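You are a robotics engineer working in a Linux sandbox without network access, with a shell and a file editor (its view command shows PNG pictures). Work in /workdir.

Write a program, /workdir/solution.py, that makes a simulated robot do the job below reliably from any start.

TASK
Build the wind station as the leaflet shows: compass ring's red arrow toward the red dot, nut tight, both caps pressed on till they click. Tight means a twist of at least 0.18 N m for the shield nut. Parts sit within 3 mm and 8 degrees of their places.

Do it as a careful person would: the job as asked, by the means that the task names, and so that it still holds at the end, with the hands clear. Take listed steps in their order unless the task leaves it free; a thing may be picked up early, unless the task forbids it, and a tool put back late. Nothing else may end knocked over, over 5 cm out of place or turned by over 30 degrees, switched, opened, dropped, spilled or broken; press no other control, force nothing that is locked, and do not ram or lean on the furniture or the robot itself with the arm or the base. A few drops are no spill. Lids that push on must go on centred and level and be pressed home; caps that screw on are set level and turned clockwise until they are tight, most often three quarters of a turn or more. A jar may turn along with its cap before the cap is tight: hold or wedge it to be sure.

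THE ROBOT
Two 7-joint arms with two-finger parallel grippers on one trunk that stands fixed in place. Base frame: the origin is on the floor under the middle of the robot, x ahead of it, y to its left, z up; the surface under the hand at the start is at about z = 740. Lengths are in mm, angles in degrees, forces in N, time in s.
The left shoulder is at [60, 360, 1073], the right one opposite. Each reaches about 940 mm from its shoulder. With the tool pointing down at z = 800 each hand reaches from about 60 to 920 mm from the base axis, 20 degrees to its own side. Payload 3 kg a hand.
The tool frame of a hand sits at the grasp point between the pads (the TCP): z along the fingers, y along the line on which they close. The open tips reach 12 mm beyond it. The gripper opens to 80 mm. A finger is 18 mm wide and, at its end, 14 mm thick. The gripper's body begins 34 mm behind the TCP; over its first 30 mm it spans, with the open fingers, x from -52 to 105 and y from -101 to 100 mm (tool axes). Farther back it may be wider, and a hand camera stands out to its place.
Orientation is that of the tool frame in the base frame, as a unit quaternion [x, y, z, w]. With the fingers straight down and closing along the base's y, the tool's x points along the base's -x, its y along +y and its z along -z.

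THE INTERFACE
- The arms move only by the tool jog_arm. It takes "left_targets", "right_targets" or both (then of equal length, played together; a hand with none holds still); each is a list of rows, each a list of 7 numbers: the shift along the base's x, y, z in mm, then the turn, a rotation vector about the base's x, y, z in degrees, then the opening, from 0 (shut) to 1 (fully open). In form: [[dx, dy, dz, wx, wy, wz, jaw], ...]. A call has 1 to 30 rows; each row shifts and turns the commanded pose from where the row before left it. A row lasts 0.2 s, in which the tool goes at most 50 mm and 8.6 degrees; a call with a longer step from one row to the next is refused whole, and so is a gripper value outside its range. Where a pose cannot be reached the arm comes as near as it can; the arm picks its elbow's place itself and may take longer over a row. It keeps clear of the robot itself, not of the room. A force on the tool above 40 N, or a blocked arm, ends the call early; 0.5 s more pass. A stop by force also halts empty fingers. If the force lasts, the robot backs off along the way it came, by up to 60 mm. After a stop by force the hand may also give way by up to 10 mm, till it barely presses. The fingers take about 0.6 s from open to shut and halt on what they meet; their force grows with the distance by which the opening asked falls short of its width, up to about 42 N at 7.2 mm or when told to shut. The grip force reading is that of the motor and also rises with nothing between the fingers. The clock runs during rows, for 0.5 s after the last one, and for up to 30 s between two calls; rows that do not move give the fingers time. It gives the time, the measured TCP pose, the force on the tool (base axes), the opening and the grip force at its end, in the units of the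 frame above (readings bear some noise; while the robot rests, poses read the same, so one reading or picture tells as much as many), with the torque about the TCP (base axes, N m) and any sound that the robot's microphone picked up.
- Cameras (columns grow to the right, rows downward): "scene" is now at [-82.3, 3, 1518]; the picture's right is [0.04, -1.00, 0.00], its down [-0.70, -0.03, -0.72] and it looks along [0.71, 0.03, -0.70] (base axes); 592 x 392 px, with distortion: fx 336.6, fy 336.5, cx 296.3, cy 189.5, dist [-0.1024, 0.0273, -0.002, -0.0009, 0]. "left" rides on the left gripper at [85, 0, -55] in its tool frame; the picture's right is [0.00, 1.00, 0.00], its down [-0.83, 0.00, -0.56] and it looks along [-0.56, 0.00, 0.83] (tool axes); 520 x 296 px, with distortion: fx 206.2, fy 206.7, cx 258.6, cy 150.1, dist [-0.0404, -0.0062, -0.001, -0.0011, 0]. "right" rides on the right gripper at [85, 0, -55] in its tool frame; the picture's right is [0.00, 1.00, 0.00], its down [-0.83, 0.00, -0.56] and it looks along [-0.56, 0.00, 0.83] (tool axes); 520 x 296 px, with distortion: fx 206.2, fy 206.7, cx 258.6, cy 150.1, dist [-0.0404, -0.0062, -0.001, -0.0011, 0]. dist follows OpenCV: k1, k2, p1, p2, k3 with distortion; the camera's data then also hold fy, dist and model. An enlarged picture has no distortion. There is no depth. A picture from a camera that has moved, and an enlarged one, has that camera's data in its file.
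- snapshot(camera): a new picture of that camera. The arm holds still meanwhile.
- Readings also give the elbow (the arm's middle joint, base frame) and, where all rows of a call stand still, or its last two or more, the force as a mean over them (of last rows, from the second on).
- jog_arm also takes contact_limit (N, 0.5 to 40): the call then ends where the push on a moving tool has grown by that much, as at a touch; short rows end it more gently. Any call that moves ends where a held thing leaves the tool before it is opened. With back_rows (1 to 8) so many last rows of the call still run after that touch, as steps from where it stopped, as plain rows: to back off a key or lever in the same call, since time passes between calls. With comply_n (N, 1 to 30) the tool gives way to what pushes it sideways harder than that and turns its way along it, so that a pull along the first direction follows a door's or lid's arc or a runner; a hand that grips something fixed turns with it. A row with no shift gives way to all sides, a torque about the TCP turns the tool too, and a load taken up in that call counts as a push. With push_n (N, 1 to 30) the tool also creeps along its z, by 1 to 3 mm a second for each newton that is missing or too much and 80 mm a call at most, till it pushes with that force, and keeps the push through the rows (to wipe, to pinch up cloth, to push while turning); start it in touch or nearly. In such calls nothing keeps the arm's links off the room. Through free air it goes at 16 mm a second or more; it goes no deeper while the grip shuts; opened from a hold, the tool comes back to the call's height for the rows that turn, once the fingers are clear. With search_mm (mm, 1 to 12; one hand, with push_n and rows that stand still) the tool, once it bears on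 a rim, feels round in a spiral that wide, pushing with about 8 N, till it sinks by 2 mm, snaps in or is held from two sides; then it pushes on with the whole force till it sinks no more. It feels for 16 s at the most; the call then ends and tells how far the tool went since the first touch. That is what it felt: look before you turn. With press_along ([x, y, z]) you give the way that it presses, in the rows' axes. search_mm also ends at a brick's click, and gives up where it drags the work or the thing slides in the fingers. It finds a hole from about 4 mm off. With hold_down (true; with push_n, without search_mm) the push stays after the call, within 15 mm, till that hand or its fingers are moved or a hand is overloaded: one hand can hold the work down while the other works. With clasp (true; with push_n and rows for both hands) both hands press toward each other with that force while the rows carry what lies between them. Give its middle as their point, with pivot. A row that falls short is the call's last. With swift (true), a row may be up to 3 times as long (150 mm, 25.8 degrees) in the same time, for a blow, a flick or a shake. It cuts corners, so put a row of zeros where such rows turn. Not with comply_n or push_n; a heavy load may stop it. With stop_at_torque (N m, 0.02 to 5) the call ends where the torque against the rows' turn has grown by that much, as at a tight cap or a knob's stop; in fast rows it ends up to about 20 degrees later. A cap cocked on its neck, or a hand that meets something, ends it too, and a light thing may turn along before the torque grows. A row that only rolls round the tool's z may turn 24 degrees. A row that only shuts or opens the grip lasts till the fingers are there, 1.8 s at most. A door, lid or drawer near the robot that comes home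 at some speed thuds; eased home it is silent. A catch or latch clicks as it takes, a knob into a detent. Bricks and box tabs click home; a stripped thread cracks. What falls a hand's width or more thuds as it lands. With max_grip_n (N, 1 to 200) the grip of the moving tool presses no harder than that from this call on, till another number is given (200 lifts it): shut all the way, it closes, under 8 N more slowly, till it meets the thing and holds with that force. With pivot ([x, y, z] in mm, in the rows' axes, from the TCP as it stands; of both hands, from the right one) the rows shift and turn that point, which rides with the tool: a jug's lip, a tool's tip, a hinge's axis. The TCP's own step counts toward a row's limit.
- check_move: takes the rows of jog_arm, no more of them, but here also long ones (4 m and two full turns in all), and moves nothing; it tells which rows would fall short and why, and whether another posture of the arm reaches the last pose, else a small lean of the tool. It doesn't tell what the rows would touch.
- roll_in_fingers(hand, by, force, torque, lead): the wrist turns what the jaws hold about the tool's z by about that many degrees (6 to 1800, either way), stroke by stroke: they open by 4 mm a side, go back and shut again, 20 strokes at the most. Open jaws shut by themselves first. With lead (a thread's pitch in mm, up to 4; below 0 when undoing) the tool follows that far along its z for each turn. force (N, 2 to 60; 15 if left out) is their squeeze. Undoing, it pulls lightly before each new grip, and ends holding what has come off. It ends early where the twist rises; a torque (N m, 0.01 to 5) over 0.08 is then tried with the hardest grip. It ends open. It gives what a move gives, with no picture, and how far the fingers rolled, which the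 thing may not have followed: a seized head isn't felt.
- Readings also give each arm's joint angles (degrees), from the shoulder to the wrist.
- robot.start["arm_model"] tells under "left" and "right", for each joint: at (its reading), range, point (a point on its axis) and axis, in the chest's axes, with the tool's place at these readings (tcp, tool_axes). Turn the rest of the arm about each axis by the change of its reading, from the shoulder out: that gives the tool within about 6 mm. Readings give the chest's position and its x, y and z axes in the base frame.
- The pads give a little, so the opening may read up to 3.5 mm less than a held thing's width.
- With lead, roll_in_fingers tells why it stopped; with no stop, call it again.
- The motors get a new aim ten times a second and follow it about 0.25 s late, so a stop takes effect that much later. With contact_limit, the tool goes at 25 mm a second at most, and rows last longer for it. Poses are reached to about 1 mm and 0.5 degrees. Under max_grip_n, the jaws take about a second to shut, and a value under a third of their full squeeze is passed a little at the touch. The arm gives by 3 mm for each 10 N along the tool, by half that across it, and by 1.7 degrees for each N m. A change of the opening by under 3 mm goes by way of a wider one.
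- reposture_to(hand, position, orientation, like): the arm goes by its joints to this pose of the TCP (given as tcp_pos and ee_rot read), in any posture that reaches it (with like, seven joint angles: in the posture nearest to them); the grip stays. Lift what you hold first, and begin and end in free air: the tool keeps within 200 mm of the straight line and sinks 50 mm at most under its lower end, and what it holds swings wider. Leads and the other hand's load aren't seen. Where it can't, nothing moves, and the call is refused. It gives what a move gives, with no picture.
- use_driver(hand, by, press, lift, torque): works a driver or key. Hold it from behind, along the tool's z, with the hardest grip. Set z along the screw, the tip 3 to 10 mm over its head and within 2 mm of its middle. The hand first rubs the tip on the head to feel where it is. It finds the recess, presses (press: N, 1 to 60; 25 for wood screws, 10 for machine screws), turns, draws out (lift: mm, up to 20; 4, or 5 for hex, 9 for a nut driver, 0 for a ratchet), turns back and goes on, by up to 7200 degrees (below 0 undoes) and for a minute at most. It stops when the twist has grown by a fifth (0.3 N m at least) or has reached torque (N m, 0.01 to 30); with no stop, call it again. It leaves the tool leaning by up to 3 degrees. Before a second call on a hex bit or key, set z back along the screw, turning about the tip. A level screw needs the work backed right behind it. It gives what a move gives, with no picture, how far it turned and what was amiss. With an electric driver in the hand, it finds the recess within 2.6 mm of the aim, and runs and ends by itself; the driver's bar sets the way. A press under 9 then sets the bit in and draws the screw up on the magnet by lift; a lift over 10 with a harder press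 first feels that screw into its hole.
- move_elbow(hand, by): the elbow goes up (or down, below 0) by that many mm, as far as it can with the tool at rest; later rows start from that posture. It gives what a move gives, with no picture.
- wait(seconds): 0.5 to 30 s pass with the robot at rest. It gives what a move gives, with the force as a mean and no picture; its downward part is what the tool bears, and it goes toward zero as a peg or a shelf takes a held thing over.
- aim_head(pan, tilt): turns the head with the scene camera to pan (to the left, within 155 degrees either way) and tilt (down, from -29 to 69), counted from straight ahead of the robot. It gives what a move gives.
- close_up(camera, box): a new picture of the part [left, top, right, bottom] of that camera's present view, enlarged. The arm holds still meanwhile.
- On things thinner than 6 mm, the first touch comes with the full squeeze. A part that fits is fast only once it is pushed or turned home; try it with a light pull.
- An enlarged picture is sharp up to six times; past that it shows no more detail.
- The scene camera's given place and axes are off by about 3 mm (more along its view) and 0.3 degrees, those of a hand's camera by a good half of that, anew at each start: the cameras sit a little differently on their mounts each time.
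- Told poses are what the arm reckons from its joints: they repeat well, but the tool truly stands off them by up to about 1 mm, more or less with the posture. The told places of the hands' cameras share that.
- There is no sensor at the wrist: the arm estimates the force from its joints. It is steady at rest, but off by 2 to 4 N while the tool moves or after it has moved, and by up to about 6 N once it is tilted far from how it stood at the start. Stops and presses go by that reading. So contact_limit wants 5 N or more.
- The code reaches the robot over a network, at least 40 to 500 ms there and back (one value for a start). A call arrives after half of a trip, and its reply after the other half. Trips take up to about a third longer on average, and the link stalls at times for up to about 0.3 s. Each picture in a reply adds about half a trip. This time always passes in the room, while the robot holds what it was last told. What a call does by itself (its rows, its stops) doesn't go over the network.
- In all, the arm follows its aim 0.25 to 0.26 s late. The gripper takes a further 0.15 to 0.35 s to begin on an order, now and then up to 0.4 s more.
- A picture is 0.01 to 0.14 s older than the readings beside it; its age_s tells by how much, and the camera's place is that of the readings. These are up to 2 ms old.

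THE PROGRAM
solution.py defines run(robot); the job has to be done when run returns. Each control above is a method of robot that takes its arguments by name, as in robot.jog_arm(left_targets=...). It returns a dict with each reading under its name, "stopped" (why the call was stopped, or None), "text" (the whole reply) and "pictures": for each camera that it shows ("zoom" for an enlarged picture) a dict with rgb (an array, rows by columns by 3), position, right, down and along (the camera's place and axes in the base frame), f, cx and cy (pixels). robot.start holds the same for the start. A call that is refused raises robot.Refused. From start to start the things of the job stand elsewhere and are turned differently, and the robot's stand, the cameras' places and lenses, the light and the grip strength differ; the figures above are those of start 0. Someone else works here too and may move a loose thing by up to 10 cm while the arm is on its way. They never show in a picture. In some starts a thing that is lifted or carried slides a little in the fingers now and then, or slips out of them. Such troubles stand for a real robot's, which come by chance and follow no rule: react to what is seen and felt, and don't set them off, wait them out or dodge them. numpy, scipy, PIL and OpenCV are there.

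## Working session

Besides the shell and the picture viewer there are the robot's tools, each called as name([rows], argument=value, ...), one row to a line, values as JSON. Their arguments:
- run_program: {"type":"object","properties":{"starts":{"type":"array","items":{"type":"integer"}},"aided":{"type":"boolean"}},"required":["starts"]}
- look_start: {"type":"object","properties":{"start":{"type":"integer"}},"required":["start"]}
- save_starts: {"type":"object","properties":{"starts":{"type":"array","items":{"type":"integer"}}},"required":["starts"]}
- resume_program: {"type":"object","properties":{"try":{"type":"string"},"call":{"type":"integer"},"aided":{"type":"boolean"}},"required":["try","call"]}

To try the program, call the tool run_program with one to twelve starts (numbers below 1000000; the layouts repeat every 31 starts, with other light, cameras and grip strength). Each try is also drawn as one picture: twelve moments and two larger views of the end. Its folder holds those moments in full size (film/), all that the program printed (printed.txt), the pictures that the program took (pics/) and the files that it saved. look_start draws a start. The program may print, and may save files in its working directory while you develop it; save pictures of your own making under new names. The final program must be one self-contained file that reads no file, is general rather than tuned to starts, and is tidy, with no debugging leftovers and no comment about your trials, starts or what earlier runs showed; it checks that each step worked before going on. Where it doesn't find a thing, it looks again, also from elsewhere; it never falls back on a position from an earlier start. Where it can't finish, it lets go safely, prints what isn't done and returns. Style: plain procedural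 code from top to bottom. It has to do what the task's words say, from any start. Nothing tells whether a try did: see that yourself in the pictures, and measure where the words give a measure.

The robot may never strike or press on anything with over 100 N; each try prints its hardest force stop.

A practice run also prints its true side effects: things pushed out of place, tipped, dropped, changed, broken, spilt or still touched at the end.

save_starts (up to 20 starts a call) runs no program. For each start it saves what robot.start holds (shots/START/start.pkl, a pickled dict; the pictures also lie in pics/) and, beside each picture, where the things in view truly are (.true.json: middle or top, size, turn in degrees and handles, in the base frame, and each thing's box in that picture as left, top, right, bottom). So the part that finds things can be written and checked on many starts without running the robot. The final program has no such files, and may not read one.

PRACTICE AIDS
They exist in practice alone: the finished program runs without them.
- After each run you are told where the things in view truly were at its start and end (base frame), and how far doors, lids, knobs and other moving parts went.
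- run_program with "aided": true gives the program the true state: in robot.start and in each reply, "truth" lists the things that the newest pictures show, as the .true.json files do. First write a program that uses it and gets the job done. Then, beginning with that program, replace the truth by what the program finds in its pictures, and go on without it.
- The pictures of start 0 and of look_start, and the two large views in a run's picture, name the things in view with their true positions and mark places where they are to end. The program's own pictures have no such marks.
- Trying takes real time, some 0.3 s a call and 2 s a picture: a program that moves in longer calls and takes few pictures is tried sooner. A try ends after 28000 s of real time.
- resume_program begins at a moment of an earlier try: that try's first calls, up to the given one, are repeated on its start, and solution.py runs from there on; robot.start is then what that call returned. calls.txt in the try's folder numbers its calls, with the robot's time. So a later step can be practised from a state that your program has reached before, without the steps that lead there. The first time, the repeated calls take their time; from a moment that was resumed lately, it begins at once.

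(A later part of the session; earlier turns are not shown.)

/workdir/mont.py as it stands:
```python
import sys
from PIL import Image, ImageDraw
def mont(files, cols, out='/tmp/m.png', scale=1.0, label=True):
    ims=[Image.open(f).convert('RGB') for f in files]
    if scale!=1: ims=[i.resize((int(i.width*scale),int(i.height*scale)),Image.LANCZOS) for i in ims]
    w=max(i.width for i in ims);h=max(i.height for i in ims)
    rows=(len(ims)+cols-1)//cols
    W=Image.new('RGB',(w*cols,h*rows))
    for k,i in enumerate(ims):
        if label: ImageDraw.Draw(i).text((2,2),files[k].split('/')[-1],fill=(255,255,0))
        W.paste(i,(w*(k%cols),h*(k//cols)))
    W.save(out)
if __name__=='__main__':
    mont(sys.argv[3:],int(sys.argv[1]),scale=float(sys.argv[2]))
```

run_program(starts=[0,1,3,7], aided=true)

```text
start 0: the program crashed; ended at 1007 s after 490 calls; force stops 0; side effects: none; picture: runs/014_start0/film.png
truly, at the start (base frame, mm): spindle bearing middle [636.0, 63.0, 753.0], turned -98.0 degrees; spindle bearing middle [629.0, 14.0, 753.0], turned -98.0 degrees; rotor hub middle [624.0, 155.0, 752.0], turned -76.0 degrees; wind scoop middle [709.0, 313.0, 775.0], turned 102.0 degrees; wind scoop middle [782.0, 328.0, 775.0], turned 102.0 degrees; wind scoop middle [855.0, 344.0, 775.0], turned 102.0 degrees; compass ring middle [627.0, -185.0, 745.0], turned -45.0 degrees; vane hub middle [658.0, -304.0, 752.0], turned -79.0 degrees; vane tail middle [962.0, -305.0, 785.0], turned -106.0 degrees; vane pointer middle [907.0, -277.0, 768.0], turned -106.0 degrees; shield plate middle [717.0, 106.0, 751.0], turned -82.0 degrees; shield plate middle [731.0, -36.0, 751.0], turned -78.0 degrees; shield plate middle [730.0, -131.0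, 751.0], turned -103.0 degrees; shield roof middle [824.0, -305.0, 751.0], turned -104.0 degrees; spindle cap middle [621.0, -35.0, 758.0], turned -98.0 degrees; spindle cap middle [614.0, -85.0, 758.0], turned -98.0 degrees
truly, at the end (base frame, mm): spindle bearing middle [828.0, 100.0, 809.0], turned -95.0 degrees; spindle bearing middle [827.0, -170.0, 809.0], turned -129.0 degrees; rotor hub middle [824.0, 103.0, 825.0], turned 150.0 degrees; wind scoop middle [821.0, 44.0, 836.0], turned -90.0 degrees; wind scoop middle [782.0, 134.0, 836.0], turned 150.0 degrees; wind scoop middle [880.0, 123.0, 836.0], turned 30.0 degrees; compass ring middle [827.0, -170.0, 783.0], turned 90.0 degrees; vane hub middle [827.0, -169.0, 825.0], turned -179.0 degrees; vane tail middle [741.0, -276.0, 785.0], turned -100.0 degrees; vane pointer middle [781.0, -171.0, 828.0], turned -179.0 degrees; shield plate middle [827.0, -34.0, 812.0], turned -97.0 degrees; shield plate middle [827.0, -35.0, 794.0], turned -80.0 degrees; shield plate middle [827.0, -35.0, 776.0], turned -105.0 degrees; shield roof middle [827.0, -34.0, 830.0], turned -90.0 degrees; spindle cap middle [828.0, 100.0, 846.0], turned -83.0 degrees; spindle cap middle [827.0, -170.0, 846.0], turned -113.0 degrees
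0.5} 
CHECKPOINT end clock 1007.1
                                                                                                                                                                                                                                                                                                                                                                                                                                                                                                                                                                                                                                                                                                                                                                                                                                                                                                                                                                                                                                                                                                                                                                                                                                                                                                                                                                                                                                                                                                                                                             
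TROUBLES [(1, 'the shield plate is not where it was'), (20, 'no part of this kind lies where a hand can grip it'), (20, 'a move of the right hand was stopped in row 7 (right hand): the force '), (20, 'a move of the right hand was stopped in row 6 (right hand): the force ')] step 20
Traceback (most recent call last):
  File "solution.py", line 1422, in run
    plain_run(robot)
    ~~~~~~~~~^^^^^^^
  File "solution.py", line 1280, in run
    attempt(job, mount, "right", kind, POST_X)
    ~~~~~~~^^^^^^^^^^^^^^^^^^^^^^^^^^^^^^^^^^^
  File "solution.py", line 1410, in attempt
    return plain_attempt(job, action, *arguments)
  File "solution.py", line 1257, in attempt
    raise Mishap("too many troubles")
<run_path>.Mishap: too many troubles

start 1: the program crashed; ended at 978 s after 496 calls; force stops 0; side effects: none; picture: runs/014_start1/film.png
truly, at the start (base frame, mm): spindle bearing middle [596.0, 71.0, 753.0], turned -85.0 degrees; spindle bearing middle [600.0, 21.0, 753.0], turned -85.0 degrees; rotor hub middle [613.0, 167.0, 752.0], turned -85.0 degrees; wind scoop middle [665.0, 311.0, 775.0], turned 83.0 degrees; wind scoop middle [740.0, 302.0, 775.0], turned 83.0 degrees; wind scoop middle [814.0, 292.0, 775.0], turned 83.0 degrees; compass ring middle [629.0, -180.0, 745.0], turned -53.0 degrees; vane hub middle [772.0, -390.0, 752.0], turned -59.0 degrees; vane tail middle [928.0, -333.0, 785.0], turned -59.0 degrees; vane pointer middle [870.0, -354.0, 768.0], turned -59.0 degrees; shield plate middle [731.0, 72.0, 751.0], turned -84.0 degrees; shield plate middle [731.0, -25.0, 751.0], turned -81.0 degrees; shield plate middle [736.0, -115.0, 751.0], turned -90.0 degrees; shield roof middle [690.0, -293.0, 751.0], turned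 -91.0 degrees; spindle cap middle [604.0, -28.0, 758.0], turned -85.0 degrees; spindle cap middle [609.0, -78.0, 758.0], turned -85.0 degrees
truly, at the end (base frame, mm): spindle bearing middle [818.0, 94.0, 809.0], turned -72.0 degrees; spindle bearing middle [819.0, -176.0, 809.0], turned -111.0 degrees; rotor hub middle [823.0, 94.0, 825.0], turned -8.0 degrees; wind scoop middle [802.0, 149.0, 835.0], turned 112.0 degrees; wind scoop middle [873.0, 81.0, 836.0], turned -8.0 degrees; wind scoop middle [810.0, 293.0, 775.0], turned 83.0 degrees; compass ring middle [819.0, -176.0, 783.0], turned 90.0 degrees; vane hub middle [819.0, -176.0, 825.0], turned 15.0 degrees; vane tail middle [928.0, -333.0, 785.0], turned -59.0 degrees; vane pointer middle [870.0, -354.0, 768.0], turned -59.0 degrees; shield plate middle [818.0, -41.0, 812.0], turned -97.0 degrees; shield plate middle [818.0, -41.0, 794.0], turned -80.0 degrees; shield plate middle [818.0, -41.0, 776.0], turned -90.0 degrees; shield roof middle [818.0, -41.0, 830.0], turned -75.0 degrees; spindle cap middle [818.0, 94.0, 846.0], turned -71.0 degrees; spindle cap middle [819.0, -176.0, 846.0], turned -86.0 degrees
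                                                                                                                                                                                                                                                                                                                                                                                                                                                                                                                                                                                                                                                                                                                                                                                                                                                                                                                                                                                                                                                                                                                                                                                                                                                                                                                                                                                                                                                                                                                                                     
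TROUBLES [(9, 'the bearing does not sit in the fingers as it should'), (16, 'a move of the left hand was stopped in row 6 (left hand): the force on'), (16, 'a move of the left hand was stopped in row 5 (left hand): the force on'), (16, 'a move of the left hand was stopped in row 5 (left hand): the force on')] step 16
Traceback (most recent call last):
  File "solution.py", line 1422, in run
    plain_run(robot)
    ~~~~~~~~~^^^^^^^
  File "solution.py", line 1276, in run
    attempt(job, mount, "left", "scoop", -POST_X)
    ~~~~~~~^^^^^^^^^^^^^^^^^^^^^^^^^^^^^^^^^^^^^^
  File "solution.py", line 1410, in attempt
    return plain_attempt(job, action, *arguments)
  File "solution.py", line 1257, in attempt
    raise Mishap("too many troubles")
<run_path>.Mishap: too many troubles

start 3: the program crashed; ended at 735 s after 364 calls; force stops 0; side effects: none; picture: runs/014_start3/film.png
truly, at the start (base frame, mm): spindle bearing middle [638.0, 56.0, 753.0], turned -92.0 degrees; spindle bearing middle [637.0, 6.0, 753.0], turned -92.0 degrees; rotor hub middle [640.0, 133.0, 752.0], turned -101.0 degrees; wind scoop middle [760.0, 320.0, 775.0], turned 93.0 degrees; wind scoop middle [835.0, 324.0, 775.0], turned 93.0 degrees; wind scoop middle [910.0, 328.0, 775.0], turned 93.0 degrees; compass ring middle [616.0, -183.0, 745.0], turned -54.0 degrees; vane hub middle [645.0, -332.0, 752.0], turned -74.0 degrees; vane tail middle [900.0, -297.0, 785.0], turned -101.0 degrees; vane pointer middle [843.0, -274.0, 768.0], turned -101.0 degrees; shield plate middle [725.0, 48.0, 751.0], turned -89.0 degrees; shield plate middle [722.0, -41.0, 751.0], turned -89.0 degrees; shield plate middle [735.0, -193.0, 751.0], turned -86.0 degrees; shield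 roof middle [730.0, -299.0, 751.0], turned -89.0 degrees; spindle cap middle [635.0, -44.0, 758.0], turned -92.0 degrees; spindle cap middle [633.0, -94.0, 758.0], turned -92.0 degrees
truly, at the end (base frame, mm): spindle bearing middle [830.0, 105.0, 809.0], turned -81.0 degrees; spindle bearing middle [831.0, -165.0, 809.0], turned -121.0 degrees; rotor hub middle [825.0, 106.0, 825.0], turned 164.0 degrees; wind scoop middle [678.0, 330.0, 750.0], turned 28.0 degrees; wind scoop middle [759.0, 322.0, 775.0], turned 93.0 degrees; wind scoop middle [834.0, 326.0, 775.0], turned 93.0 degrees; compass ring middle [831.0, -165.0, 783.0], turned 90.0 degrees; vane hub middle [831.0, -165.0, 825.0], turned 15.0 degrees; vane tail middle [900.0, -297.0, 785.0], turned -101.0 degrees; vane pointer middle [843.0, -274.0, 768.0], turned -101.0 degrees; shield plate middle [831.0, -30.0, 812.0], turned -104.0 degrees; shield plate middle [831.0, -30.0, 794.0], turned -90.0 degrees; shield plate middle [830.0, -30.0, 776.0], turned -86.0 degrees; shield roof middle [831.0, -30.0, 830.0], turned -75.0 degrees; spindle cap middle [830.0, 105.0, 846.0], turned -78.0 degrees; spindle cap middle [830.0, -165.0, 846.0], turned -92.0 degrees
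]
  735.4 l wai [479.6, 500.1, 980.2] F[-0.9, 0.2, 2.0] T[-0.44, -0.32, -0.03] w79.9 g0 q[-9, -10, -9, 145, -3, 46, -126] {'seconds': 0.5} 
CHECKPOINT end clock 735.4
                                                                                                                                                                                                                                                                                                                                                                                                                                                                                                                                                                                                                                                                                                                                                                                                                                                                                                                                                                                                                                                                                                                                                                                                                                                                                                                                                                                                                                                                                                                                                             
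TROUBLES [(14, 'the scoop does not go down to its seat'), (14, 'the scoop is not where it was'), (14, 'the scoop is not where it was')] step 14
Traceback (most recent call last):
  File "solution.py", line 1422, in run
    plain_run(robot)
    ~~~~~~~~~^^^^^^^
  File "solution.py", line 1276, in run
    attempt(job, mount, "left", "scoop", -POST_X)
    ~~~~~~~^^^^^^^^^^^^^^^^^^^^^^^^^^^^^^^^^^^^^^
  File "solution.py", line 1410, in attempt
    return plain_attempt(job, action, *arguments)
  File "solution.py", line 1257, in attempt
    raise Mishap("too many troubles")
<run_path>.Mishap: too many troubles

start 7: the program crashed; ended at 836 s after 376 calls; force stops 0; side effects: none; picture: runs/014_start7/film.png
truly, at the start (base frame, mm): spindle bearing middle [645.0, 46.0, 753.0], turned -96.0 degrees; spindle bearing middle [640.0, -4.0, 753.0], turned -96.0 degrees; rotor hub middle [666.0, 172.0, 752.0], turned -94.0 degrees; wind scoop middle [793.0, 305.0, 775.0], turned 118.0 degrees; wind scoop middle [859.0, 340.0, 775.0], turned 118.0 degrees; wind scoop middle [926.0, 375.0, 775.0], turned 118.0 degrees; compass ring middle [628.0, -197.0, 745.0], turned -66.0 degrees; vane hub middle [622.0, -286.0, 752.0], turned -59.0 degrees; vane tail middle [895.0, -319.0, 785.0], turned -92.0 degrees; vane pointer middle [836.0, -305.0, 768.0], turned -92.0 degrees; shield plate middle [727.0, 91.0, 751.0], turned -96.0 degrees; shield plate middle [728.0, -20.0, 751.0], turned -93.0 degrees; shield plate middle [721.0, -163.0, 751.0], turned -94.0 degrees; shield roof middle [746.0, -285.0, 751.0], turned -90.0 degrees; spindle cap middle [635.0, -54.0, 758.0], turned -96.0 degrees; spindle cap middle [630.0, -103.0, 758.0], turned -96.0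 degrees
truly, at the end (base frame, mm): spindle bearing middle [826.0, 101.0, 809.0], turned -89.0 degrees; spindle bearing middle [827.0, -169.0, 809.0], turned -125.0 degrees; rotor hub middle [823.0, 97.0, 825.0], turned -124.0 degrees; wind scoop middle [806.0, 155.0, 834.0], turned 117.0 degrees; wind scoop middle [699.0, 261.0, 775.0], turned 117.0 degrees; wind scoop middle [766.0, 296.0, 775.0], turned 117.0 degrees; compass ring middle [827.0, -169.0, 783.0], turned 91.0 degrees; vane hub middle [827.0, -169.0, 825.0], turned 16.0 degrees; vane tail middle [895.0, -319.0, 785.0], turned -92.0 degrees; vane pointer middle [836.0, -305.0, 768.0], turned -92.0 degrees; shield plate middle [826.0, -34.0, 812.0], turned -112.0 degrees; shield plate middle [826.0, -34.0, 794.0], turned -93.0 degrees; shield plate middle [826.0, -34.0, 776.0], turned -93.0 degrees; shield roof middle [826.0, -34.0, 830.0], turned -76.0 degrees; spindle cap middle [826.0, 101.0, 846.0], turned -81.0 degrees; spindle cap middle [827.0, -169.0, 846.0], turned -95.0 degrees
 q[-11, -10, -7, 145, -2, 46, -127] {'seconds': 0.5} 
CHECKPOINT end clock 836.0
                                                                                                                                                                                                                                                                                                                                                                                                                                                                                                                                                                                                                                                                                                                                                                                                                                                                                                                                                                                                                                                                                                                                                                                                                                                                                          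                                                                                                                                                                                                                                                                   
TROUBLES [(13, 'the cap does not click'), (15, 'no part of this kind lies where a hand can grip it'), (15, 'no part of this kind lies where a hand can grip it'), (15, 'no part of this kind lies where a hand can grip it')] step 15
Traceback (most recent call last):
  File "solution.py", line 1422, in run
    plain_run(robot)
    ~~~~~~~~~^^^^^^^
  File "solution.py", line 1276, in run
    attempt(job, mount, "left", "scoop", -POST_X)
    ~~~~~~~^^^^^^^^^^^^^^^^^^^^^^^^^^^^^^^^^^^^^^
  File "solution.py", line 1410, in attempt
    return plain_attempt(job, action, *arguments)
  File "solution.py", line 1257, in attempt
    raise Mishap("too many troubles")
<run_path>.Mishap: too many troubles
```

```bash
cd /workdir && cat > st.sh <<'EOF'
#!/bin/bash
# st.sh run step [width] : the log of one step
awk -v s="$2" '/^STEP /{on=($2==s)} on' runs/$1/printed.txt | grep -av CHECKPOINT | sed "s/ q\[[^]]*\]//; s/ T\[[^]]*\]//; s/stopped in row \([0-9]*\) ([a-z]* hand): the force on the tool changed.*/STOP\1/; s/'//g; s/, /,/g; s/^ *//; s/ jog / /; s/contact_limit: /cl/" | cut -c1-${3:-150}
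EOF
chmod +x st.sh; grep -a "CHECKPOINT" runs/014_start0/printed.txt | awk '{printf "%s:%s ",$2,$4}'; echo; grep -a "NOT SEATED\|RACK\|DRAG" runs/014_*/printed.txt; ./st.sh 014_start3 14
```

```text
01:35.4 t1:39.4 02:86.6 03:115.7 04:149.4 05:178.7 06:208.7 07:434.7 08:469.8 09:500.3 10:540.1 11:571.5 12:603.6 13:632.6 14:669.1 15:717.8 16:771.1 17:826.6 18:843.0 19:856.6 20:907.4 t2:940.9 t3:966.4 t4:990.2 end:1007.1 
runs/014_start0/printed.txt:DRAG [784.95 297.35 740.00 | y11.8 p0.0 r0.0] [784.95 297.35 740.00 | y11.8 p0.0 r0.0] [726.22 285.07 740.00 | y11.8 p0.0 r0.0] [-90.45 0.00 42.11 | y90.0 p0.0 r170.0] 43.93329596146147
runs/014_start0/printed.txt:NOT SEATED scoop
runs/014_start0/printed.txt:NOT SEATED scoop
runs/014_start0/printed.txt:NOT SEATED scoop
runs/014_start0/printed.txt:RACK [-1.2  0.2  0.   0.   0.   0.1]
runs/014_start0/printed.txt:DRAG [943.21 -268.07 740.00 | y-16.2 p0.0 r0.0] [939.87 -279.60 740.00 | y-10.2 p0.0 r0.0] [718.40 -239.93 740.00 | y-10.2 p0.0 r0.0] [-42.34 0.00 37.26 | y-90.0 p-0.0 r-155.0] 39.12204863623907
runs/014_start0/printed.txt:DRAG [717.86 -240.32 740.00 | y-10.2 p0.0 r0.0] [717.86 -240.32 740.00 | y-10.2 p0.0 r0.0] [673.57 -232.36 740.00 | y-10.2 p0.0 r0.0] [-10.49 0.00 37.71 | y-90.0 p0.0 r-170.0] 94.62490009242185
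runs/014_start0/printed.txt:DRAG [718.11 -240.30 740.00 | y-10.0 p0.0 r0.0] [718.11 -240.30 740.00 | y-10.0 p0.0 r0.0] [673.80 -232.46 740.00 | y-10.0 p0.0 r0.0] [-10.49 0.00 37.71 | y-90.0 p0.0 r-170.0] 94.6180224218603
runs/014_start1/printed.txt:NOT SEATED scoop
runs/014_start1/printed.txt:NOT SEATED scoop
runs/014_start1/printed.txt:DRAG [729.99 273.01 740.00 | y-7.4 p0.0 r0.0] [729.99 273.01 740.00 | y-7.4 p0.0 r0.0] [655.61 282.66 740.00 | y-7.4 p0.0 r0.0] [-15.44 0.00 28.88 | y90.0 p0.0 r170.0] 196.26027670034878
runs/014_start1/printed.txt:DRAG [725.97 274.46 740.00 | y-7.4 p0.0 r0.0] [725.97 274.46 740.00 | y-7.4 p0.0 r0.0] [651.60 284.14 740.00 | y-7.4 p0.0 r0.0] [-15.57 0.00 28.91 | y90.0 p0.0 r170.0] 195.99994779762307
runs/014_start1/printed.txt:DRAG [725.99 274.49 740.00 | y-7.4 p0.0 r0.0] [725.99 274.49 740.00 | y-7.4 p0.0 r0.0] [651.62 284.19 740.00 | y-7.4 p0.0 r0.0] [-15.54 0.00 28.90 | y90.0 p0.0 r170.0] 196.0686919607226
runs/014_start3/printed.txt:DRAG [829.14 295.12 740.00 | y2.9 p0.0 r0.0] [829.14 295.12 740.00 | y2.9 p0.0 r0.0] [754.24 291.29 740.00 | y2.9 p0.0 r0.0] [-90.71 0.00 42.16 | y90.0 p0.0 r170.0] 43.4028750318846
runs/014_start7/printed.txt:DRAG [867.68 310.92 740.00 | y27.2 p0.0 r0.0] [867.68 310.92 740.00 | y27.2 p0.0 r0.0] [707.65 228.51 740.00 | y27.2 p0.0 r0.0] [-90.45 0.00 42.11 | y90.0 p0.0 r170.0] 43.93318210405824
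runs/014_start7/printed.txt:NOT SEATED scoop
STEP 14 mount [left,scoop,-135.0]
DRAG [829.14 295.12 740.00 | y2.9 p0.0 r0.0] [829.14 295.12 740.00 | y2.9 p0.0 r0.0] [754.24 291.29 740.00 | y2.9 p0.0 r0.0] [-90.71 0.00 42.16 | y90.
634.8 l [738.2,290.8,851.8] F[1.3,-0.4,1.2] w79.9 g0  
FIT 66 scoop rack 0.84 [829.93 294.13 740.00 | y2.9 p0.0 r0.0] d=[0.79,-1.0,0.0,0.0,0.0,-0.07]
637.2 l [738.4,290.0,817.2] F[0.9,0.1,2.1] w55.1 g0  
639.7 l [739.0,289.4,782.3] F[-0.4,0.5,2.2] w55.1 g0 {cl9} 
643.2 l [663.4,287.1,782.4] F[1.9,-0.4,4.6] w42.2 g6  
645.4 l [663.2,286.8,851.5] F[1.1,-1.9,1.4] w55.1 g0  
FIT 67 scoop rack 0.83 [752.21 291.33 740.00 | y2.8 p0.0 r0.0] d=[-2.03,0.05,0.0,0.0,0.0,-0.18]
PLAN left scoop [677.40 287.20 786.52 | y90.7 p-24.3 r180.0] [849.19 122.84 846.70 | y44.3 p-27.0 r180.0]
648.6 l [676.8,286.9,836.1] F[-1.4,-0.4,2.1] w79.9 g0  
FIT 68 scoop 0.64 [679.15 288.18 770.26 | y92.2 p2.7 r0.0] d=[1.76,-0.35,-0.04,0.0,-0.0,1.46]
653.5 l [678.7,285.7,786.0] F[-0.5,0.4,2.3] w27.0 g0 {cl9} 
654.9 l [678.8,285.7,786.1] F[-0.5,0.4,2.6] w12.2 g31  
656.5 l [678.8,286.3,811.9] F[-0.3,-0.6,2.1] w12.2 g31  
660.3 l [855.8,85.4,887.2] F[2.0,-0.9,0.8] w12.2 g31  
FIT 69 rotor hub 0.77 [831.01 107.21 812.66 | y-75.8 p0.0 r0.0] d=[-1.43,0.71,0.0,0.0,0.0,-0.07]
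662.6 l [846.0,123.8,869.1] F[1.5,-0.2,1.5] w12.2 g31  
FIT 70 scoop 0.73 [-8.44 -0.20 15.13 | y0.2 p-29.9 r-179.9] d=[-3.52,-0.61,-0.13,-0.02,-0.47,0.18]
GOAL [849.22 124.73 847.88 | y44.5 p-29.9 r179.8]
664.1 l [848.9,124.9,865.3] F[1.7,-0.4,1.4] w12.2 g31  
666.3 l [848.9,124.1,859.7] F[1.0,-1.0,3.3] w12.2 g31 {cl8} STOP7
667.7 l [849.2,124.5,859.7] F[1.4,-0.7,3.6] w12.2 g31 {cl8} STOP4
669.2 l [849.4,124.1,859.7] F[1.2,-0.4,3.0] w12.2 g31 {cl8} STOP4
670.7 l [849.1,124.2,859.7] F[1.1,-0.7,3.2] w12.2 g31 {cl8} STOP4
PART [-153.26 17.12 102.72 | y134.2 p0.3 r0.1]
Trouble: the scoop does not go down to its seat
671.9 l wai [849.2,124.3,859.7] F[0.7,-0.8,3.2] w12.2 g31 {seconds: 0.5} 
673.6 l [848.8,125.2,889.4] F[1.9,-1.7,1.1] w12.2 g32  
675.9 l [678.6,289.0,812.5] F[0.1,-1.5,1.5] w12.2 g31  
678.1 l [678.9,288.8,799.9] F[0.4,-1.4,3.0] w12.2 g31 {cl8} STOP7
680.2 l [679.1,289.1,822.0] F[0.4,-1.2,2.0] w22.2 g0  
681.9 l [678.4,289.5,846.0] F[0.2,-1.5,3.2] w79.9 g0  
683.9 l [678.7,289.4,929.9] F[1.5,-1.5,3.1] w79.9 g0  
686.2 l [479.8,500.7,979.4] F[0.4,-0.2,1.7] w79.9 g0  
STOCK 71 5 [(tail,[904.0,-266.0],0.6),(scoop,[828.0,297.0],0.53),(scoop,[753.0,293.0],0.52),(pointer,[845.0,-255.0],0.45),(scoop,[701.0,296.0],0.3)]
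STOCK 72 3 [(tray,[633.0,-17.0],0.92),(scoop rack,[752.0,293.0],0.84),(vane rack,[874.0,-260.0],0.59)]
PLAN left scoop [701.62 294.65 786.52 | y119.7 p-24.3 r180.0] [847.78 123.54 846.70 | y44.2 p-27.0 r180.0]
698.8 l [701.5,294.5,835.8] F[-0.1,-1.1,2.5] w79.9 g0  
FIT 73 scoop 0.20 [708.29 297.40 770.30 | y115.5 p2.7 r0.0] d=[7.33,1.59,-0.0,0.0,-0.0,-4.18]
Trouble: the scoop is not where it was
700.5 l wai [701.6,294.4,836.0] F[0.1,-1.4,2.7] w79.9 g0 {seconds: 0.5} 
702.8 l [702.2,294.5,930.3] F[0.1,-0.9,2.1] w79.9 g0  
705.3 l [480.3,500.3,979.6] F[1.4,-0.1,0.8] w79.9 g0  
STOCK 74 5 [(tail,[904.0,-266.0],0.6),(scoop,[753.0,293.0],0.56),(scoop,[828.0,297.0],0.55),(pointer,[846.0,-255.0],0.46),(scoop,[701.0,296.0],0.3)]
STOCK 75 3 [(tray,[633.0,-17.0],0.92),(scoop rack,[752.0,293.0],0.85),(vane rack,[874.0,-260.0],0.6)]
PLAN left scoop [701.48 294.49 786.52 | y119.4 p-24.3 r180.0] [847.78 123.54 846.70 | y44.2 p-27.0 r180.0]
718.3 l [703.1,293.5,836.4] F[-0.6,0.3,2.2] w79.9 g0  
FIT 76 scoop 0.21 [705.89 295.81 770.29 | y112.6 p2.7 r-0.0] d=[5.07,0.17,-0.01,0.0,0.0,-6.79]
Trouble: the scoop is not where it was
720.0 l wai [702.8,293.6,836.2] F[-0.8,0.1,2.3] w79.9 g0 {seconds: 0.5} 
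722.3 l [702.4,294.2,930.5] F[-0.4,-0.5,2.0] w79.9 g0  
724.9 l [479.4,500.2,980.2] F[-0.7,-0.2,2.0] w79.9 g0  
STOCK 77 5 [(tail,[904.0,-266.0],0.58),(scoop,[753.0,293.0],0.52),(scoop,[829.0,297.0],0.51),(pointer,[845.0,-255.0],0.48),(scoop,[701.0,296.0],0.31)]
STOCK 78 3 [(tray,[633.0,-17.0],0.92),(scoop rack,[752.0,293.0],0.83),(vane rack,[874.0,-260.0],0.6)]
735.4 l wai [479.6,500.1,980.2] F[-0.9,0.2,2.0] w79.9 g0 {seconds: 0.5} 

TROUBLES [(14,the scoop does not go down to its seat),(14,the scoop is not where it was),(14,the scoop is not where it was)] step 14
Traceback (most recent call last):
File "<frozen runpy>",line 203,in _run_module_as_main
File "<frozen runpy>",line 88,in _run_code
File "solution.py",line 1422,in run
plain_run(robot)
~~~~~~~~~^^^^^^^
File "solution.py",line 1276,in run
attempt(job,mount,"left","scoop",-POST_X)
~~~~~~~^^^^^^^^^^^^^^^^^^^^^^^^^^^^^^^^^^^^^^
File "solution.py",line 1410,in attempt
return plain_attempt(job,action,*arguments)
File "solution.py",line 1257,in attempt
raise Mishap("too many troubles")
<run_path>.Mishap: too many troubles
```

```bash
cd /workdir && python3 mont.py 2 1.4 runs/014_start3/f0{68,69,70,73}.jpg; for s in 14 15 16; do ./st.sh 014_start0 $s; done
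```

```text
STEP 14 mount [left,scoop,-135.0]
DRAG [784.95 297.35 740.00 | y11.8 p0.0 r0.0] [784.95 297.35 740.00 | y11.8 p0.0 r0.0] [726.22 285.07 740.00 | y11.8 p0.0 r0.0] [-90.45 0.00 42.11 | y
673.1 l [696.5,278.7,851.6] F[0.9,0.5,0.2] w79.8 g0  
FIT 68 scoop rack 0.82 [783.29 296.01 740.00 | y12.0 p0.0 r0.0] d=[-1.65,-1.34,0.0,0.0,0.0,0.16]
675.5 l [695.0,276.8,816.1] F[0.4,2.6,-0.3] w55.9 g0  
677.9 l [694.8,276.8,781.8] F[1.4,0.9,-0.4] w55.9 g0 {cl9} 
681.2 l [638.0,266.2,781.8] F[1.8,0.8,0.4] w42.0 g6  
683.5 l [637.8,265.9,851.8] F[0.7,1.0,-2.0] w56.0 g0  
FIT 69 scoop rack 0.83 [728.19 286.08 740.00 | y11.8 p0.0 r0.0] d=[1.97,1.02,0.0,0.0,0.0,-0.04]
PLAN left scoop [655.56 270.07 786.52 | y100.8 p-24.3 r180.0] [844.04 114.66 846.31 | y45.5 p-27.0 r180.0]
686.5 l [655.9,268.7,835.6] F[1.6,0.4,-0.8] w79.9 g0  
FIT 70 scoop 0.62 [654.24 271.07 770.26 | y101.1 p2.7 r0.0] d=[-1.07,-0.31,-0.04,0.0,-0.0,0.28]
690.9 l [654.9,268.3,786.2] F[1.0,-0.2,-0.6] w27.2 g0 {cl9} 
692.2 l [654.9,268.2,786.3] F[0.4,-0.5,-0.5] w12.0 g42  
694.0 l [654.5,268.6,812.4] F[2.1,0.8,-2.6] w12.0 g42  
697.9 l [852.0,76.9,886.7] F[1.2,-0.1,-2.0] w12.0 g42  
FIT 71 rotor hub 0.71 [828.66 98.78 812.27 | y46.0 p0.0 r0.0] d=[1.02,0.82,0.0,0.0,0.0,0.42]
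700.4 l [843.5,113.7,868.7] F[0.4,1.2,-1.6] w12.0 g42  
FIT 72 scoop 0.65 [-4.82 -0.05 16.41 | y0.4 p-30.5 r179.8] d=[-0.15,-0.02,0.78,0.08,-0.78,0.18]
GOAL [843.55 114.05 846.76 | y46.2 p-30.5 r-180.0]
701.9 l [843.5,113.6,863.7] F[-0.3,1.8,-0.1] w12.0 g42  
703.0 l [843.5,113.6,863.6] F[-0.1,2.0,-0.2] w12.0 g42  
704.1 l [843.6,114.8,864.9] F[0.6,1.3,-0.3] w12.0 g42  
705.2 l [843.5,113.7,864.5] F[0.8,2.0,-0.2] w12.0 g42  
707.4 l [844.1,113.3,860.4] F[0.7,2.5,0.7] w12.0 g42 {cl8} STOP7
711.5 l [842.3,114.7,846.8] F[1.4,2.5,0.9] w12.0 g42 {search_mm: 2.5,push_n: 6,press_along: [0,0,-1]} stopped in row 3 (left hand): it sank and bears 
>> the left tool went since the first touch: [-1.2,0.9,-13.5]
PART [-154.78 17.57 90.96 | y136.5 p-0.2 r0.2]
713.6 l [842.0,115.0,868.3] F[-0.2,2.2,-2.8] w22.0 g0  
715.9 l [842.8,115.1,893.7] F[-0.4,1.0,-0.5] w79.7 g0  
FIT 73 scoop 0.69 [846.74 116.83 826.93 | y45.4 p0.5 r0.8] d=[0.35,-0.28,-5.24,0.22,0.94,-0.55]
NOT SEATED scoop
717.8 l wai [842.7,114.9,893.2] F[-0.4,0.8,-0.9] w79.7 g0 {seconds: 0.5} 
STEP 15 mount [left,scoop,-135.0]
722.8 l [802.6,105.4,865.4] F[0.7,0.1,0.7] w31.6 g0  
725.1 l [802.6,105.2,834.0] F[-0.4,2.3,1.1] w31.6 g0 {cl9} 
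728.8 l [811.8,79.3,834.3] F[1.0,3.9,0.4] w20.2 g2  
731.3 l [811.3,78.2,898.2] F[0.4,-0.1,-0.1] w32.2 g0  
FIT 74 rotor hub 0.59 [827.55 100.48 812.27 | y117.9 p0.0 r0.0] d=[-1.12,1.7,0.0,0.0,0.0,8.12]
PLAN left scoop [729.26 285.36 786.52 | y99.7 p-24.3 r180.0] [850.94 99.62 846.31 | y-2.1 p-27.0 r180.0]
737.8 l [729.3,284.7,836.4] F[2.3,-0.8,-0.6] w79.7 g0  
FIT 75 scoop 0.65 [728.19 286.57 770.28 | y101.1 p2.7 r0.0] d=[-0.85,-0.11,-0.02,-0.0,0.0,1.42]
742.2 l [728.4,284.9,786.3] F[1.8,0.3,-0.9] w26.7 g0 {cl9} 
743.6 l [728.4,284.9,786.3] F[1.8,0.1,-0.7] w12.0 g42  
745.3 l [728.4,285.0,811.7] F[0.6,0.5,-2.2] w12.0 g42  
750.3 l [829.7,68.8,886.5] F[1.1,1.1,0.0] w12.0 g42  
FIT 76 rotor hub 0.68 [828.10 98.23 812.27 | y117.6 p0.0 r0.0] d=[0.55,-2.25,0.0,0.0,0.0,-0.35]
752.8 l [851.1,97.6,868.7] F[0.4,0.5,-0.6] w12.0 g41  
FIT 77 scoop 0.64 [-6.72 -0.09 15.47 | y0.2 p-30.3 r-179.9] d=[-1.0,-0.21,0.42,0.1,-0.84,0.11]
GOAL [851.56 97.17 846.92 | y-2.2 p-30.3 r179.8]
754.3 l [852.0,97.6,863.6] F[0.7,0.8,-0.5] w12.0 g42  
755.4 l [851.0,97.4,864.8] F[0.9,0.5,-0.1] w12.0 g42  
756.5 l [852.2,96.9,864.2] F[0.8,0.0,-0.4] w12.0 g42  
757.6 l [850.9,96.9,864.3] F[0.7,0.3,0.4] w12.0 g42  
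759.8 l [851.2,96.7,860.1] F[0.9,1.1,1.1] w12.0 g42 {cl8} STOP7
765.1 l [849.9,99.9,846.6] F[0.8,-0.4,1.1] w12.0 g41 {search_mm: 2.5,push_n: 6,press_along: [0,0,-1]} stopped in row 3 (left hand): it sank and bears 
>> the left tool went since the first touch: [-1.3,3.3,-13.5]
PART [-136.88 24.40 90.57 | y87.8 p0.3 r0.1]
767.0 l [850.4,100.1,868.6] F[-0.3,0.6,-1.3] w22.0 g0  
769.2 l [850.3,100.2,893.3] F[0.4,0.0,-0.1] w79.9 g0  
FIT 78 scoop 0.64 [853.24 97.85 827.50 | y-2.1 p0.0 r0.0] d=[-0.34,0.71,-4.67,0.02,0.04,0.35]
NOT SEATED scoop
771.1 l wai [850.1,99.9,892.8] F[-0.1,0.2,0.6] w79.9 g0 {seconds: 0.5} 
STEP 16 mount [left,scoop,-135.0]
775.9 l [815.5,122.6,865.8] F[1.6,2.0,-2.0] w32.1 g0  
778.2 l [816.3,122.1,833.8] F[2.0,0.3,1.1] w32.1 g0 {cl9} 
783.4 l [811.1,79.1,834.3] F[0.8,4.7,1.6] w19.9 g3  
786.1 l [810.5,77.8,898.8] F[0.4,1.2,-0.1] w31.8 g0  
FIT 79 rotor hub 0.56 [827.84 100.17 812.27 | y-124.0 p0.0 r0.0] d=[-0.26,1.94,0.0,0.0,0.0,6.53]
PLAN left scoop [803.82 300.67 786.52 | y103.1 p-24.3 r180.0] [851.19 98.52 846.31 | y-4.0 p-27.0 r180.0]
793.5 l [804.0,300.5,835.9] F[-0.4,1.2,-0.6] w79.9 g0  
FIT 80 scoop 0.64 [802.44 300.60 770.24 | y101.3 p2.7 r-0.0] d=[-1.07,-1.37,-0.06,0.0,-0.0,-1.85]
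797.6 l [803.3,298.2,786.1] F[0.8,-0.4,-1.5] w27.0 g0 {cl9} 
798.8 l [803.3,298.2,786.3] F[0.7,-0.6,-1.2] w12.0 g42  
800.5 l [803.4,298.3,811.8] F[-0.1,0.3,-2.1] w12.0 g42  
805.5 l [827.9,67.4,886.7] F[0.6,0.4,1.2] w12.0 g42  
FIT 81 rotor hub 0.64 [828.29 98.21 812.27 | y-124.1 p0.0 r0.0] d=[0.45,-1.95,0.0,0.0,0.0,-0.09]
808.0 l [850.7,96.4,868.8] F[-0.5,-0.7,-0.1] w12.0 g42  
FIT 82 scoop 0.51 [-4.02 -0.24 15.61 | y0.2 p-31.3 r179.9] d=[1.09,0.07,0.17,0.07,-1.43,0.21]
GOAL [849.03 96.45 845.59 | y-4.0 p-31.3 r-180.0]
809.7 l [849.6,96.0,863.1] F[-0.2,-1.2,-0.1] w12.0 g42  
810.8 l [848.6,97.2,863.4] F[-1.2,-1.4,-0.3] w12.0 g42  
811.9 l [848.6,95.9,862.2] F[-1.0,-0.1,0.2] w12.0 g42  
813.0 l [849.2,97.4,862.9] F[-0.6,-0.6,0.4] w12.0 g42  
815.2 l [849.6,96.8,859.4] F[-0.2,-1.1,1.7] w12.0 g42 {cl8} STOP7
820.6 l [847.6,97.4,846.5] F[0.8,0.8,2.6] w12.0 g42 {search_mm: 2.5,push_n: 6,press_along: [0,0,-1]} stopped in row 3 (left hand): it sank and bears a
>> the left tool went since the first touch: [-2.0,0.5,-12.9]
PART [-134.35 24.73 91.76 | y85.9 p0.6 r0.2]
822.8 l [847.1,97.2,868.4] F[1.3,0.9,-2.8] w22.0 g0  
824.7 l [847.6,97.4,893.7] F[1.7,1.1,-1.6] w79.9 g0  
FIT 83 scoop 0.64 [852.96 95.53 827.14 | y-7.4 p0.2 r0.3] d=[-0.76,-0.84,-5.03,0.35,0.18,-3.28]
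NOT SEATED scoop
826.6 l wai [847.4,97.4,893.5] F[1.9,0.9,-1.5] w79.9 g0 {seconds: 0.5} 
```

View /tmp/m.png

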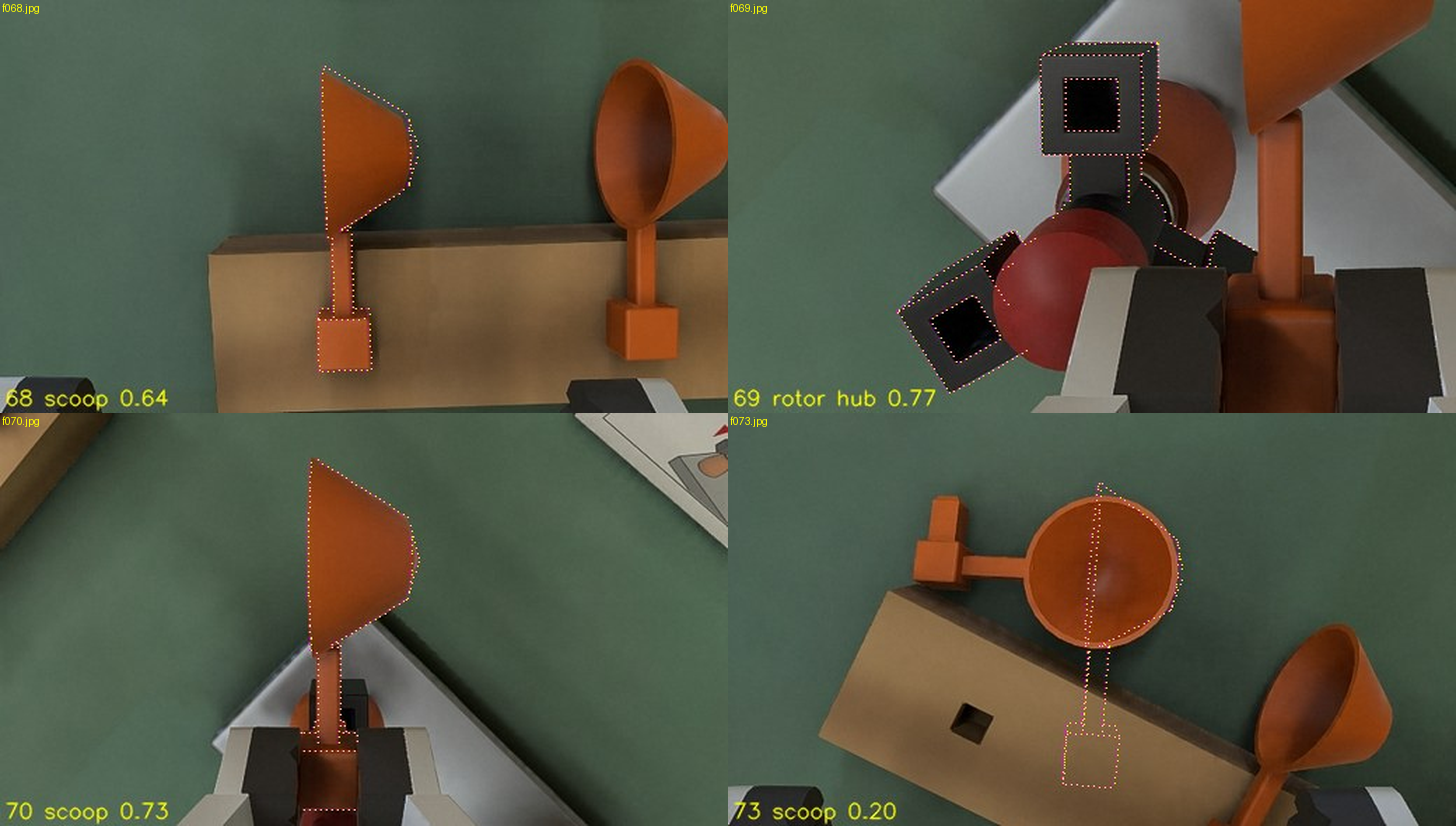

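```bash
cd /workdir && cat dims.py; grep -a "FIT [0-9]* \(scoop 0\|pointer\|tail\)" runs/014_*/printed.txt | sed 's/printed.txt: *//; s/runs.014_//' | cut -c1-130
```

```text
from dev import *
exec(open('src/a_geom.py').read()); PIXEL_ORIGIN=0.0; FAINT_EDGE=2.0; exec(open('src/c_fit.py').read()); exec(open('src/b_models.py').read())
def draw(view,bodies,scale=1):
    im=cv2.resize(view['rgb'].astype(np.uint8),None,fx=scale,fy=scale,interpolation=cv2.INTER_CUBIC)
    for m,T in bodies:
        _,px,_=outline(m,T,view,4)
        for u,v in ((px+.5)*scale-.5).round().astype(int): im[v,u]=(255,0,255); im[v,u+1]=(255,255,0)
    return im
def tool(p):
    T=np.eye(4);T[:3,:3]=Rotation.from_quat(p['rot']).as_matrix();T[:3,3]=p['tcp'];return T
def bundle(items,x,sig,reaches=(14,10,8,6,4,3,3,2,2,2)):
    """items: (build(x)->(solids,marks), pose(x), view, cam(x))"""
    keys=[k for k in x if sig.get(k,3)>0]; x0=dict(x)
    for reach in reaches:
        A=[];b=[]
        for build,pose,view,cam in items:
            m=shape(*build(x)); view['pose']=cam(x); T=pose(x)
            pairs,fr=edge_samples(m,T,view,3); pts,px,n=outline(m,T,view,3)
            d,c=nearest_edges(view,px,n,reach); w=np.sqrt(c/(1+(d/(reach/3))**2))/1.0
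            J=np.zeros((len(d),len(keys)))
            class Spy(dict):
                used=set()
                def __getitem__(s,k): s.used.add(k); return dict.__getitem__(s,k)
            s=Spy(x);build(s);pose(s);cam(s)
            for j,k in enumerate(keys):
                if k not in s.used: continue
                y=dict(x);y[k]+=1e-3; so,ma=build(y); V=carried(pose(y),np.vstack(list(so)+list(ma)))
                q=project(dict(view,pose=cam(y)),V[pairs[:,0]]*(1-fr)+V[pairs[:,1]]*fr)
                J[:,j]=((q-px)*n).sum(1)/1e-3
            A.append(J*w[:,None]);b.append(d*w)
            view['q']=(np.mean((abs(d)<1)*c))
        A.append(np.diag([1/sig.get(k,3) for k in keys]));b.append(np.array([(x0[k]-x[k])/sig.get(k,3) for k in keys]))
        s=np.linalg.lstsq(np.vstack(A),np.concatenate(b),rcond=None)[0]
        for k,v in zip(keys,s): x[k]+=v
    return x
def show(items,x,cols=3,idx=None,out='/tmp/m.png'):
    grid([lab(draw(v,[(shape(*b(x)),p(x))]),'%.2f'%v.get('q',0)) for i,(b,p,v,c) in enumerate(items) if idx is None or i in idx],cols,out)
L=pickle.load(open('runs/007_start0/log.pkl','rb'))
L4=[dict(p,tcp=np.array(t),rot=r) for h,p,t,r in pickle.load(open('runs/004_start0/log.pkl','rb'))]
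start0/FIT 70 scoop 0.62 [654.24 271.07 770.26 | y101.1 p2.7 r0.0] d=[-1.07, -0.31, -0.04, 0.0, -0.0, 0.28]
start0/FIT 72 scoop 0.65 [-4.82 -0.05 16.41 | y0.4 p-30.5 r179.8] d=[-0.15, -0.02, 0.78, 0.08, -0.78, 0.18]
start0/FIT 73 scoop 0.69 [846.74 116.83 826.93 | y45.4 p0.5 r0.8] d=[0.35, -0.28, -5.24, 0.22, 0.94, -0.55]
start0/FIT 75 scoop 0.65 [728.19 286.57 770.28 | y101.1 p2.7 r0.0] d=[-0.85, -0.11, -0.02, -0.0, 0.0, 1.42]
start0/FIT 77 scoop 0.64 [-6.72 -0.09 15.47 | y0.2 p-30.3 r-179.9] d=[-1.0, -0.21, 0.42, 0.1, -0.84, 0.11]
start0/FIT 78 scoop 0.64 [853.24 97.85 827.50 | y-2.1 p0.0 r0.0] d=[-0.34, 0.71, -4.67, 0.02, 0.04, 0.35]
start0/FIT 80 scoop 0.64 [802.44 300.60 770.24 | y101.3 p2.7 r-0.0] d=[-1.07, -1.37, -0.06, 0.0, -0.0, -1.85]
start0/FIT 82 scoop 0.51 [-4.02 -0.24 15.61 | y0.2 p-31.3 r179.9] d=[1.09, 0.07, 0.17, 0.07, -1.43, 0.21]
start0/FIT 83 scoop 0.64 [852.96 95.53 827.14 | y-7.4 p0.2 r0.3] d=[-0.76, -0.84, -5.03, 0.35, 0.18, -3.28]
start0/FIT 89 pointer 0.82 [688.24 -234.53 770.22 | y-100.0 p2.7 r0.0] d=[-1.14, 0.6, -0.08, -0.0, 0.0, 0.53]
start0/FIT 91 pointer 0.64 [-5.34 -0.39 15.59 | y-0.1 p-23.4 r-179.8] d=[-0.86, 0.05, 0.09, 0.0, 0.38, 0.03]
start0/FIT 92 pointer 0.69 [852.81 -164.49 830.21 | y13.9 p0.2 r-0.2] d=[1.03, 0.29, -1.96, -0.25, 0.18, -0.72]
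start1/FIT 72 scoop 0.57 [652.55 282.01 770.25 | y82.2 p2.7 r0.0] d=[-3.27, -1.45, -0.05, 0.0, -0.0, 0.87]
start1/FIT 74 scoop 0.76 [-7.05 -0.05 16.38 | y-0.1 p-29.2 r-179.9] d=[-1.47, 0.34, 0.54, -0.05, 0.38, -0.09]
start1/FIT 75 scoop 0.74 [833.63 113.24 825.66 | y44.3 p0.5 r0.6] d=[-0.37, -0.38, -5.86, 0.06, 0.77, -0.8]
start1/FIT 77 scoop 0.62 [724.90 271.36 770.27 | y82.3 p2.7 r0.0] d=[-5.49, -2.35, -0.03, 0.0, -0.0, 1.39]
start1/FIT 79 scoop 0.63 [-5.10 -0.23 15.31 | y0.1 p-30.8 r-179.8] d=[-0.25, 0.17, 0.01, 0.07, -1.0, -0.03]
start1/FIT 80 scoop 0.65 [841.42 92.87 826.88 | y-7.3 p0.1 r0.2] d=[-0.14, 1.35, -4.64, 0.24, 0.04, 3.41]
start3/FIT 68 scoop 0.64 [679.15 288.18 770.26 | y92.2 p2.7 r0.0] d=[1.76, -0.35, -0.04, 0.0, -0.0, 1.46]
start3/FIT 70 scoop 0.73 [-8.44 -0.20 15.13 | y0.2 p-29.9 r-179.9] d=[-3.52, -0.61, -0.13, -0.02, -0.47, 0.18]
start3/FIT 73 scoop 0.20 [708.29 297.40 770.30 | y115.5 p2.7 r0.0] d=[7.33, 1.59, -0.0, 0.0, -0.0, -4.18]
start3/FIT 76 scoop 0.21 [705.89 295.81 770.29 | y112.6 p2.7 r-0.0] d=[5.07, 0.17, -0.01, 0.0, 0.0, -6.79]
start7/FIT 72 scoop 0.55 [641.94 195.08 770.25 | y117.2 p2.7 r-0.0] d=[-0.91, -0.46, -0.05, -0.0, 0.0, 1.51]
start7/FIT 74 scoop 0.65 [-5.21 -0.25 16.19 | y0.7 p-31.7 r179.6] d=[0.36, -0.0, 0.56, 0.02, -1.89, 0.33]
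start7/FIT 75 scoop 0.63 [844.81 116.35 826.28 | y43.1 p0.6 r1.2] d=[-0.42, -0.38, -5.71, 0.42, 1.26, -0.79]
```

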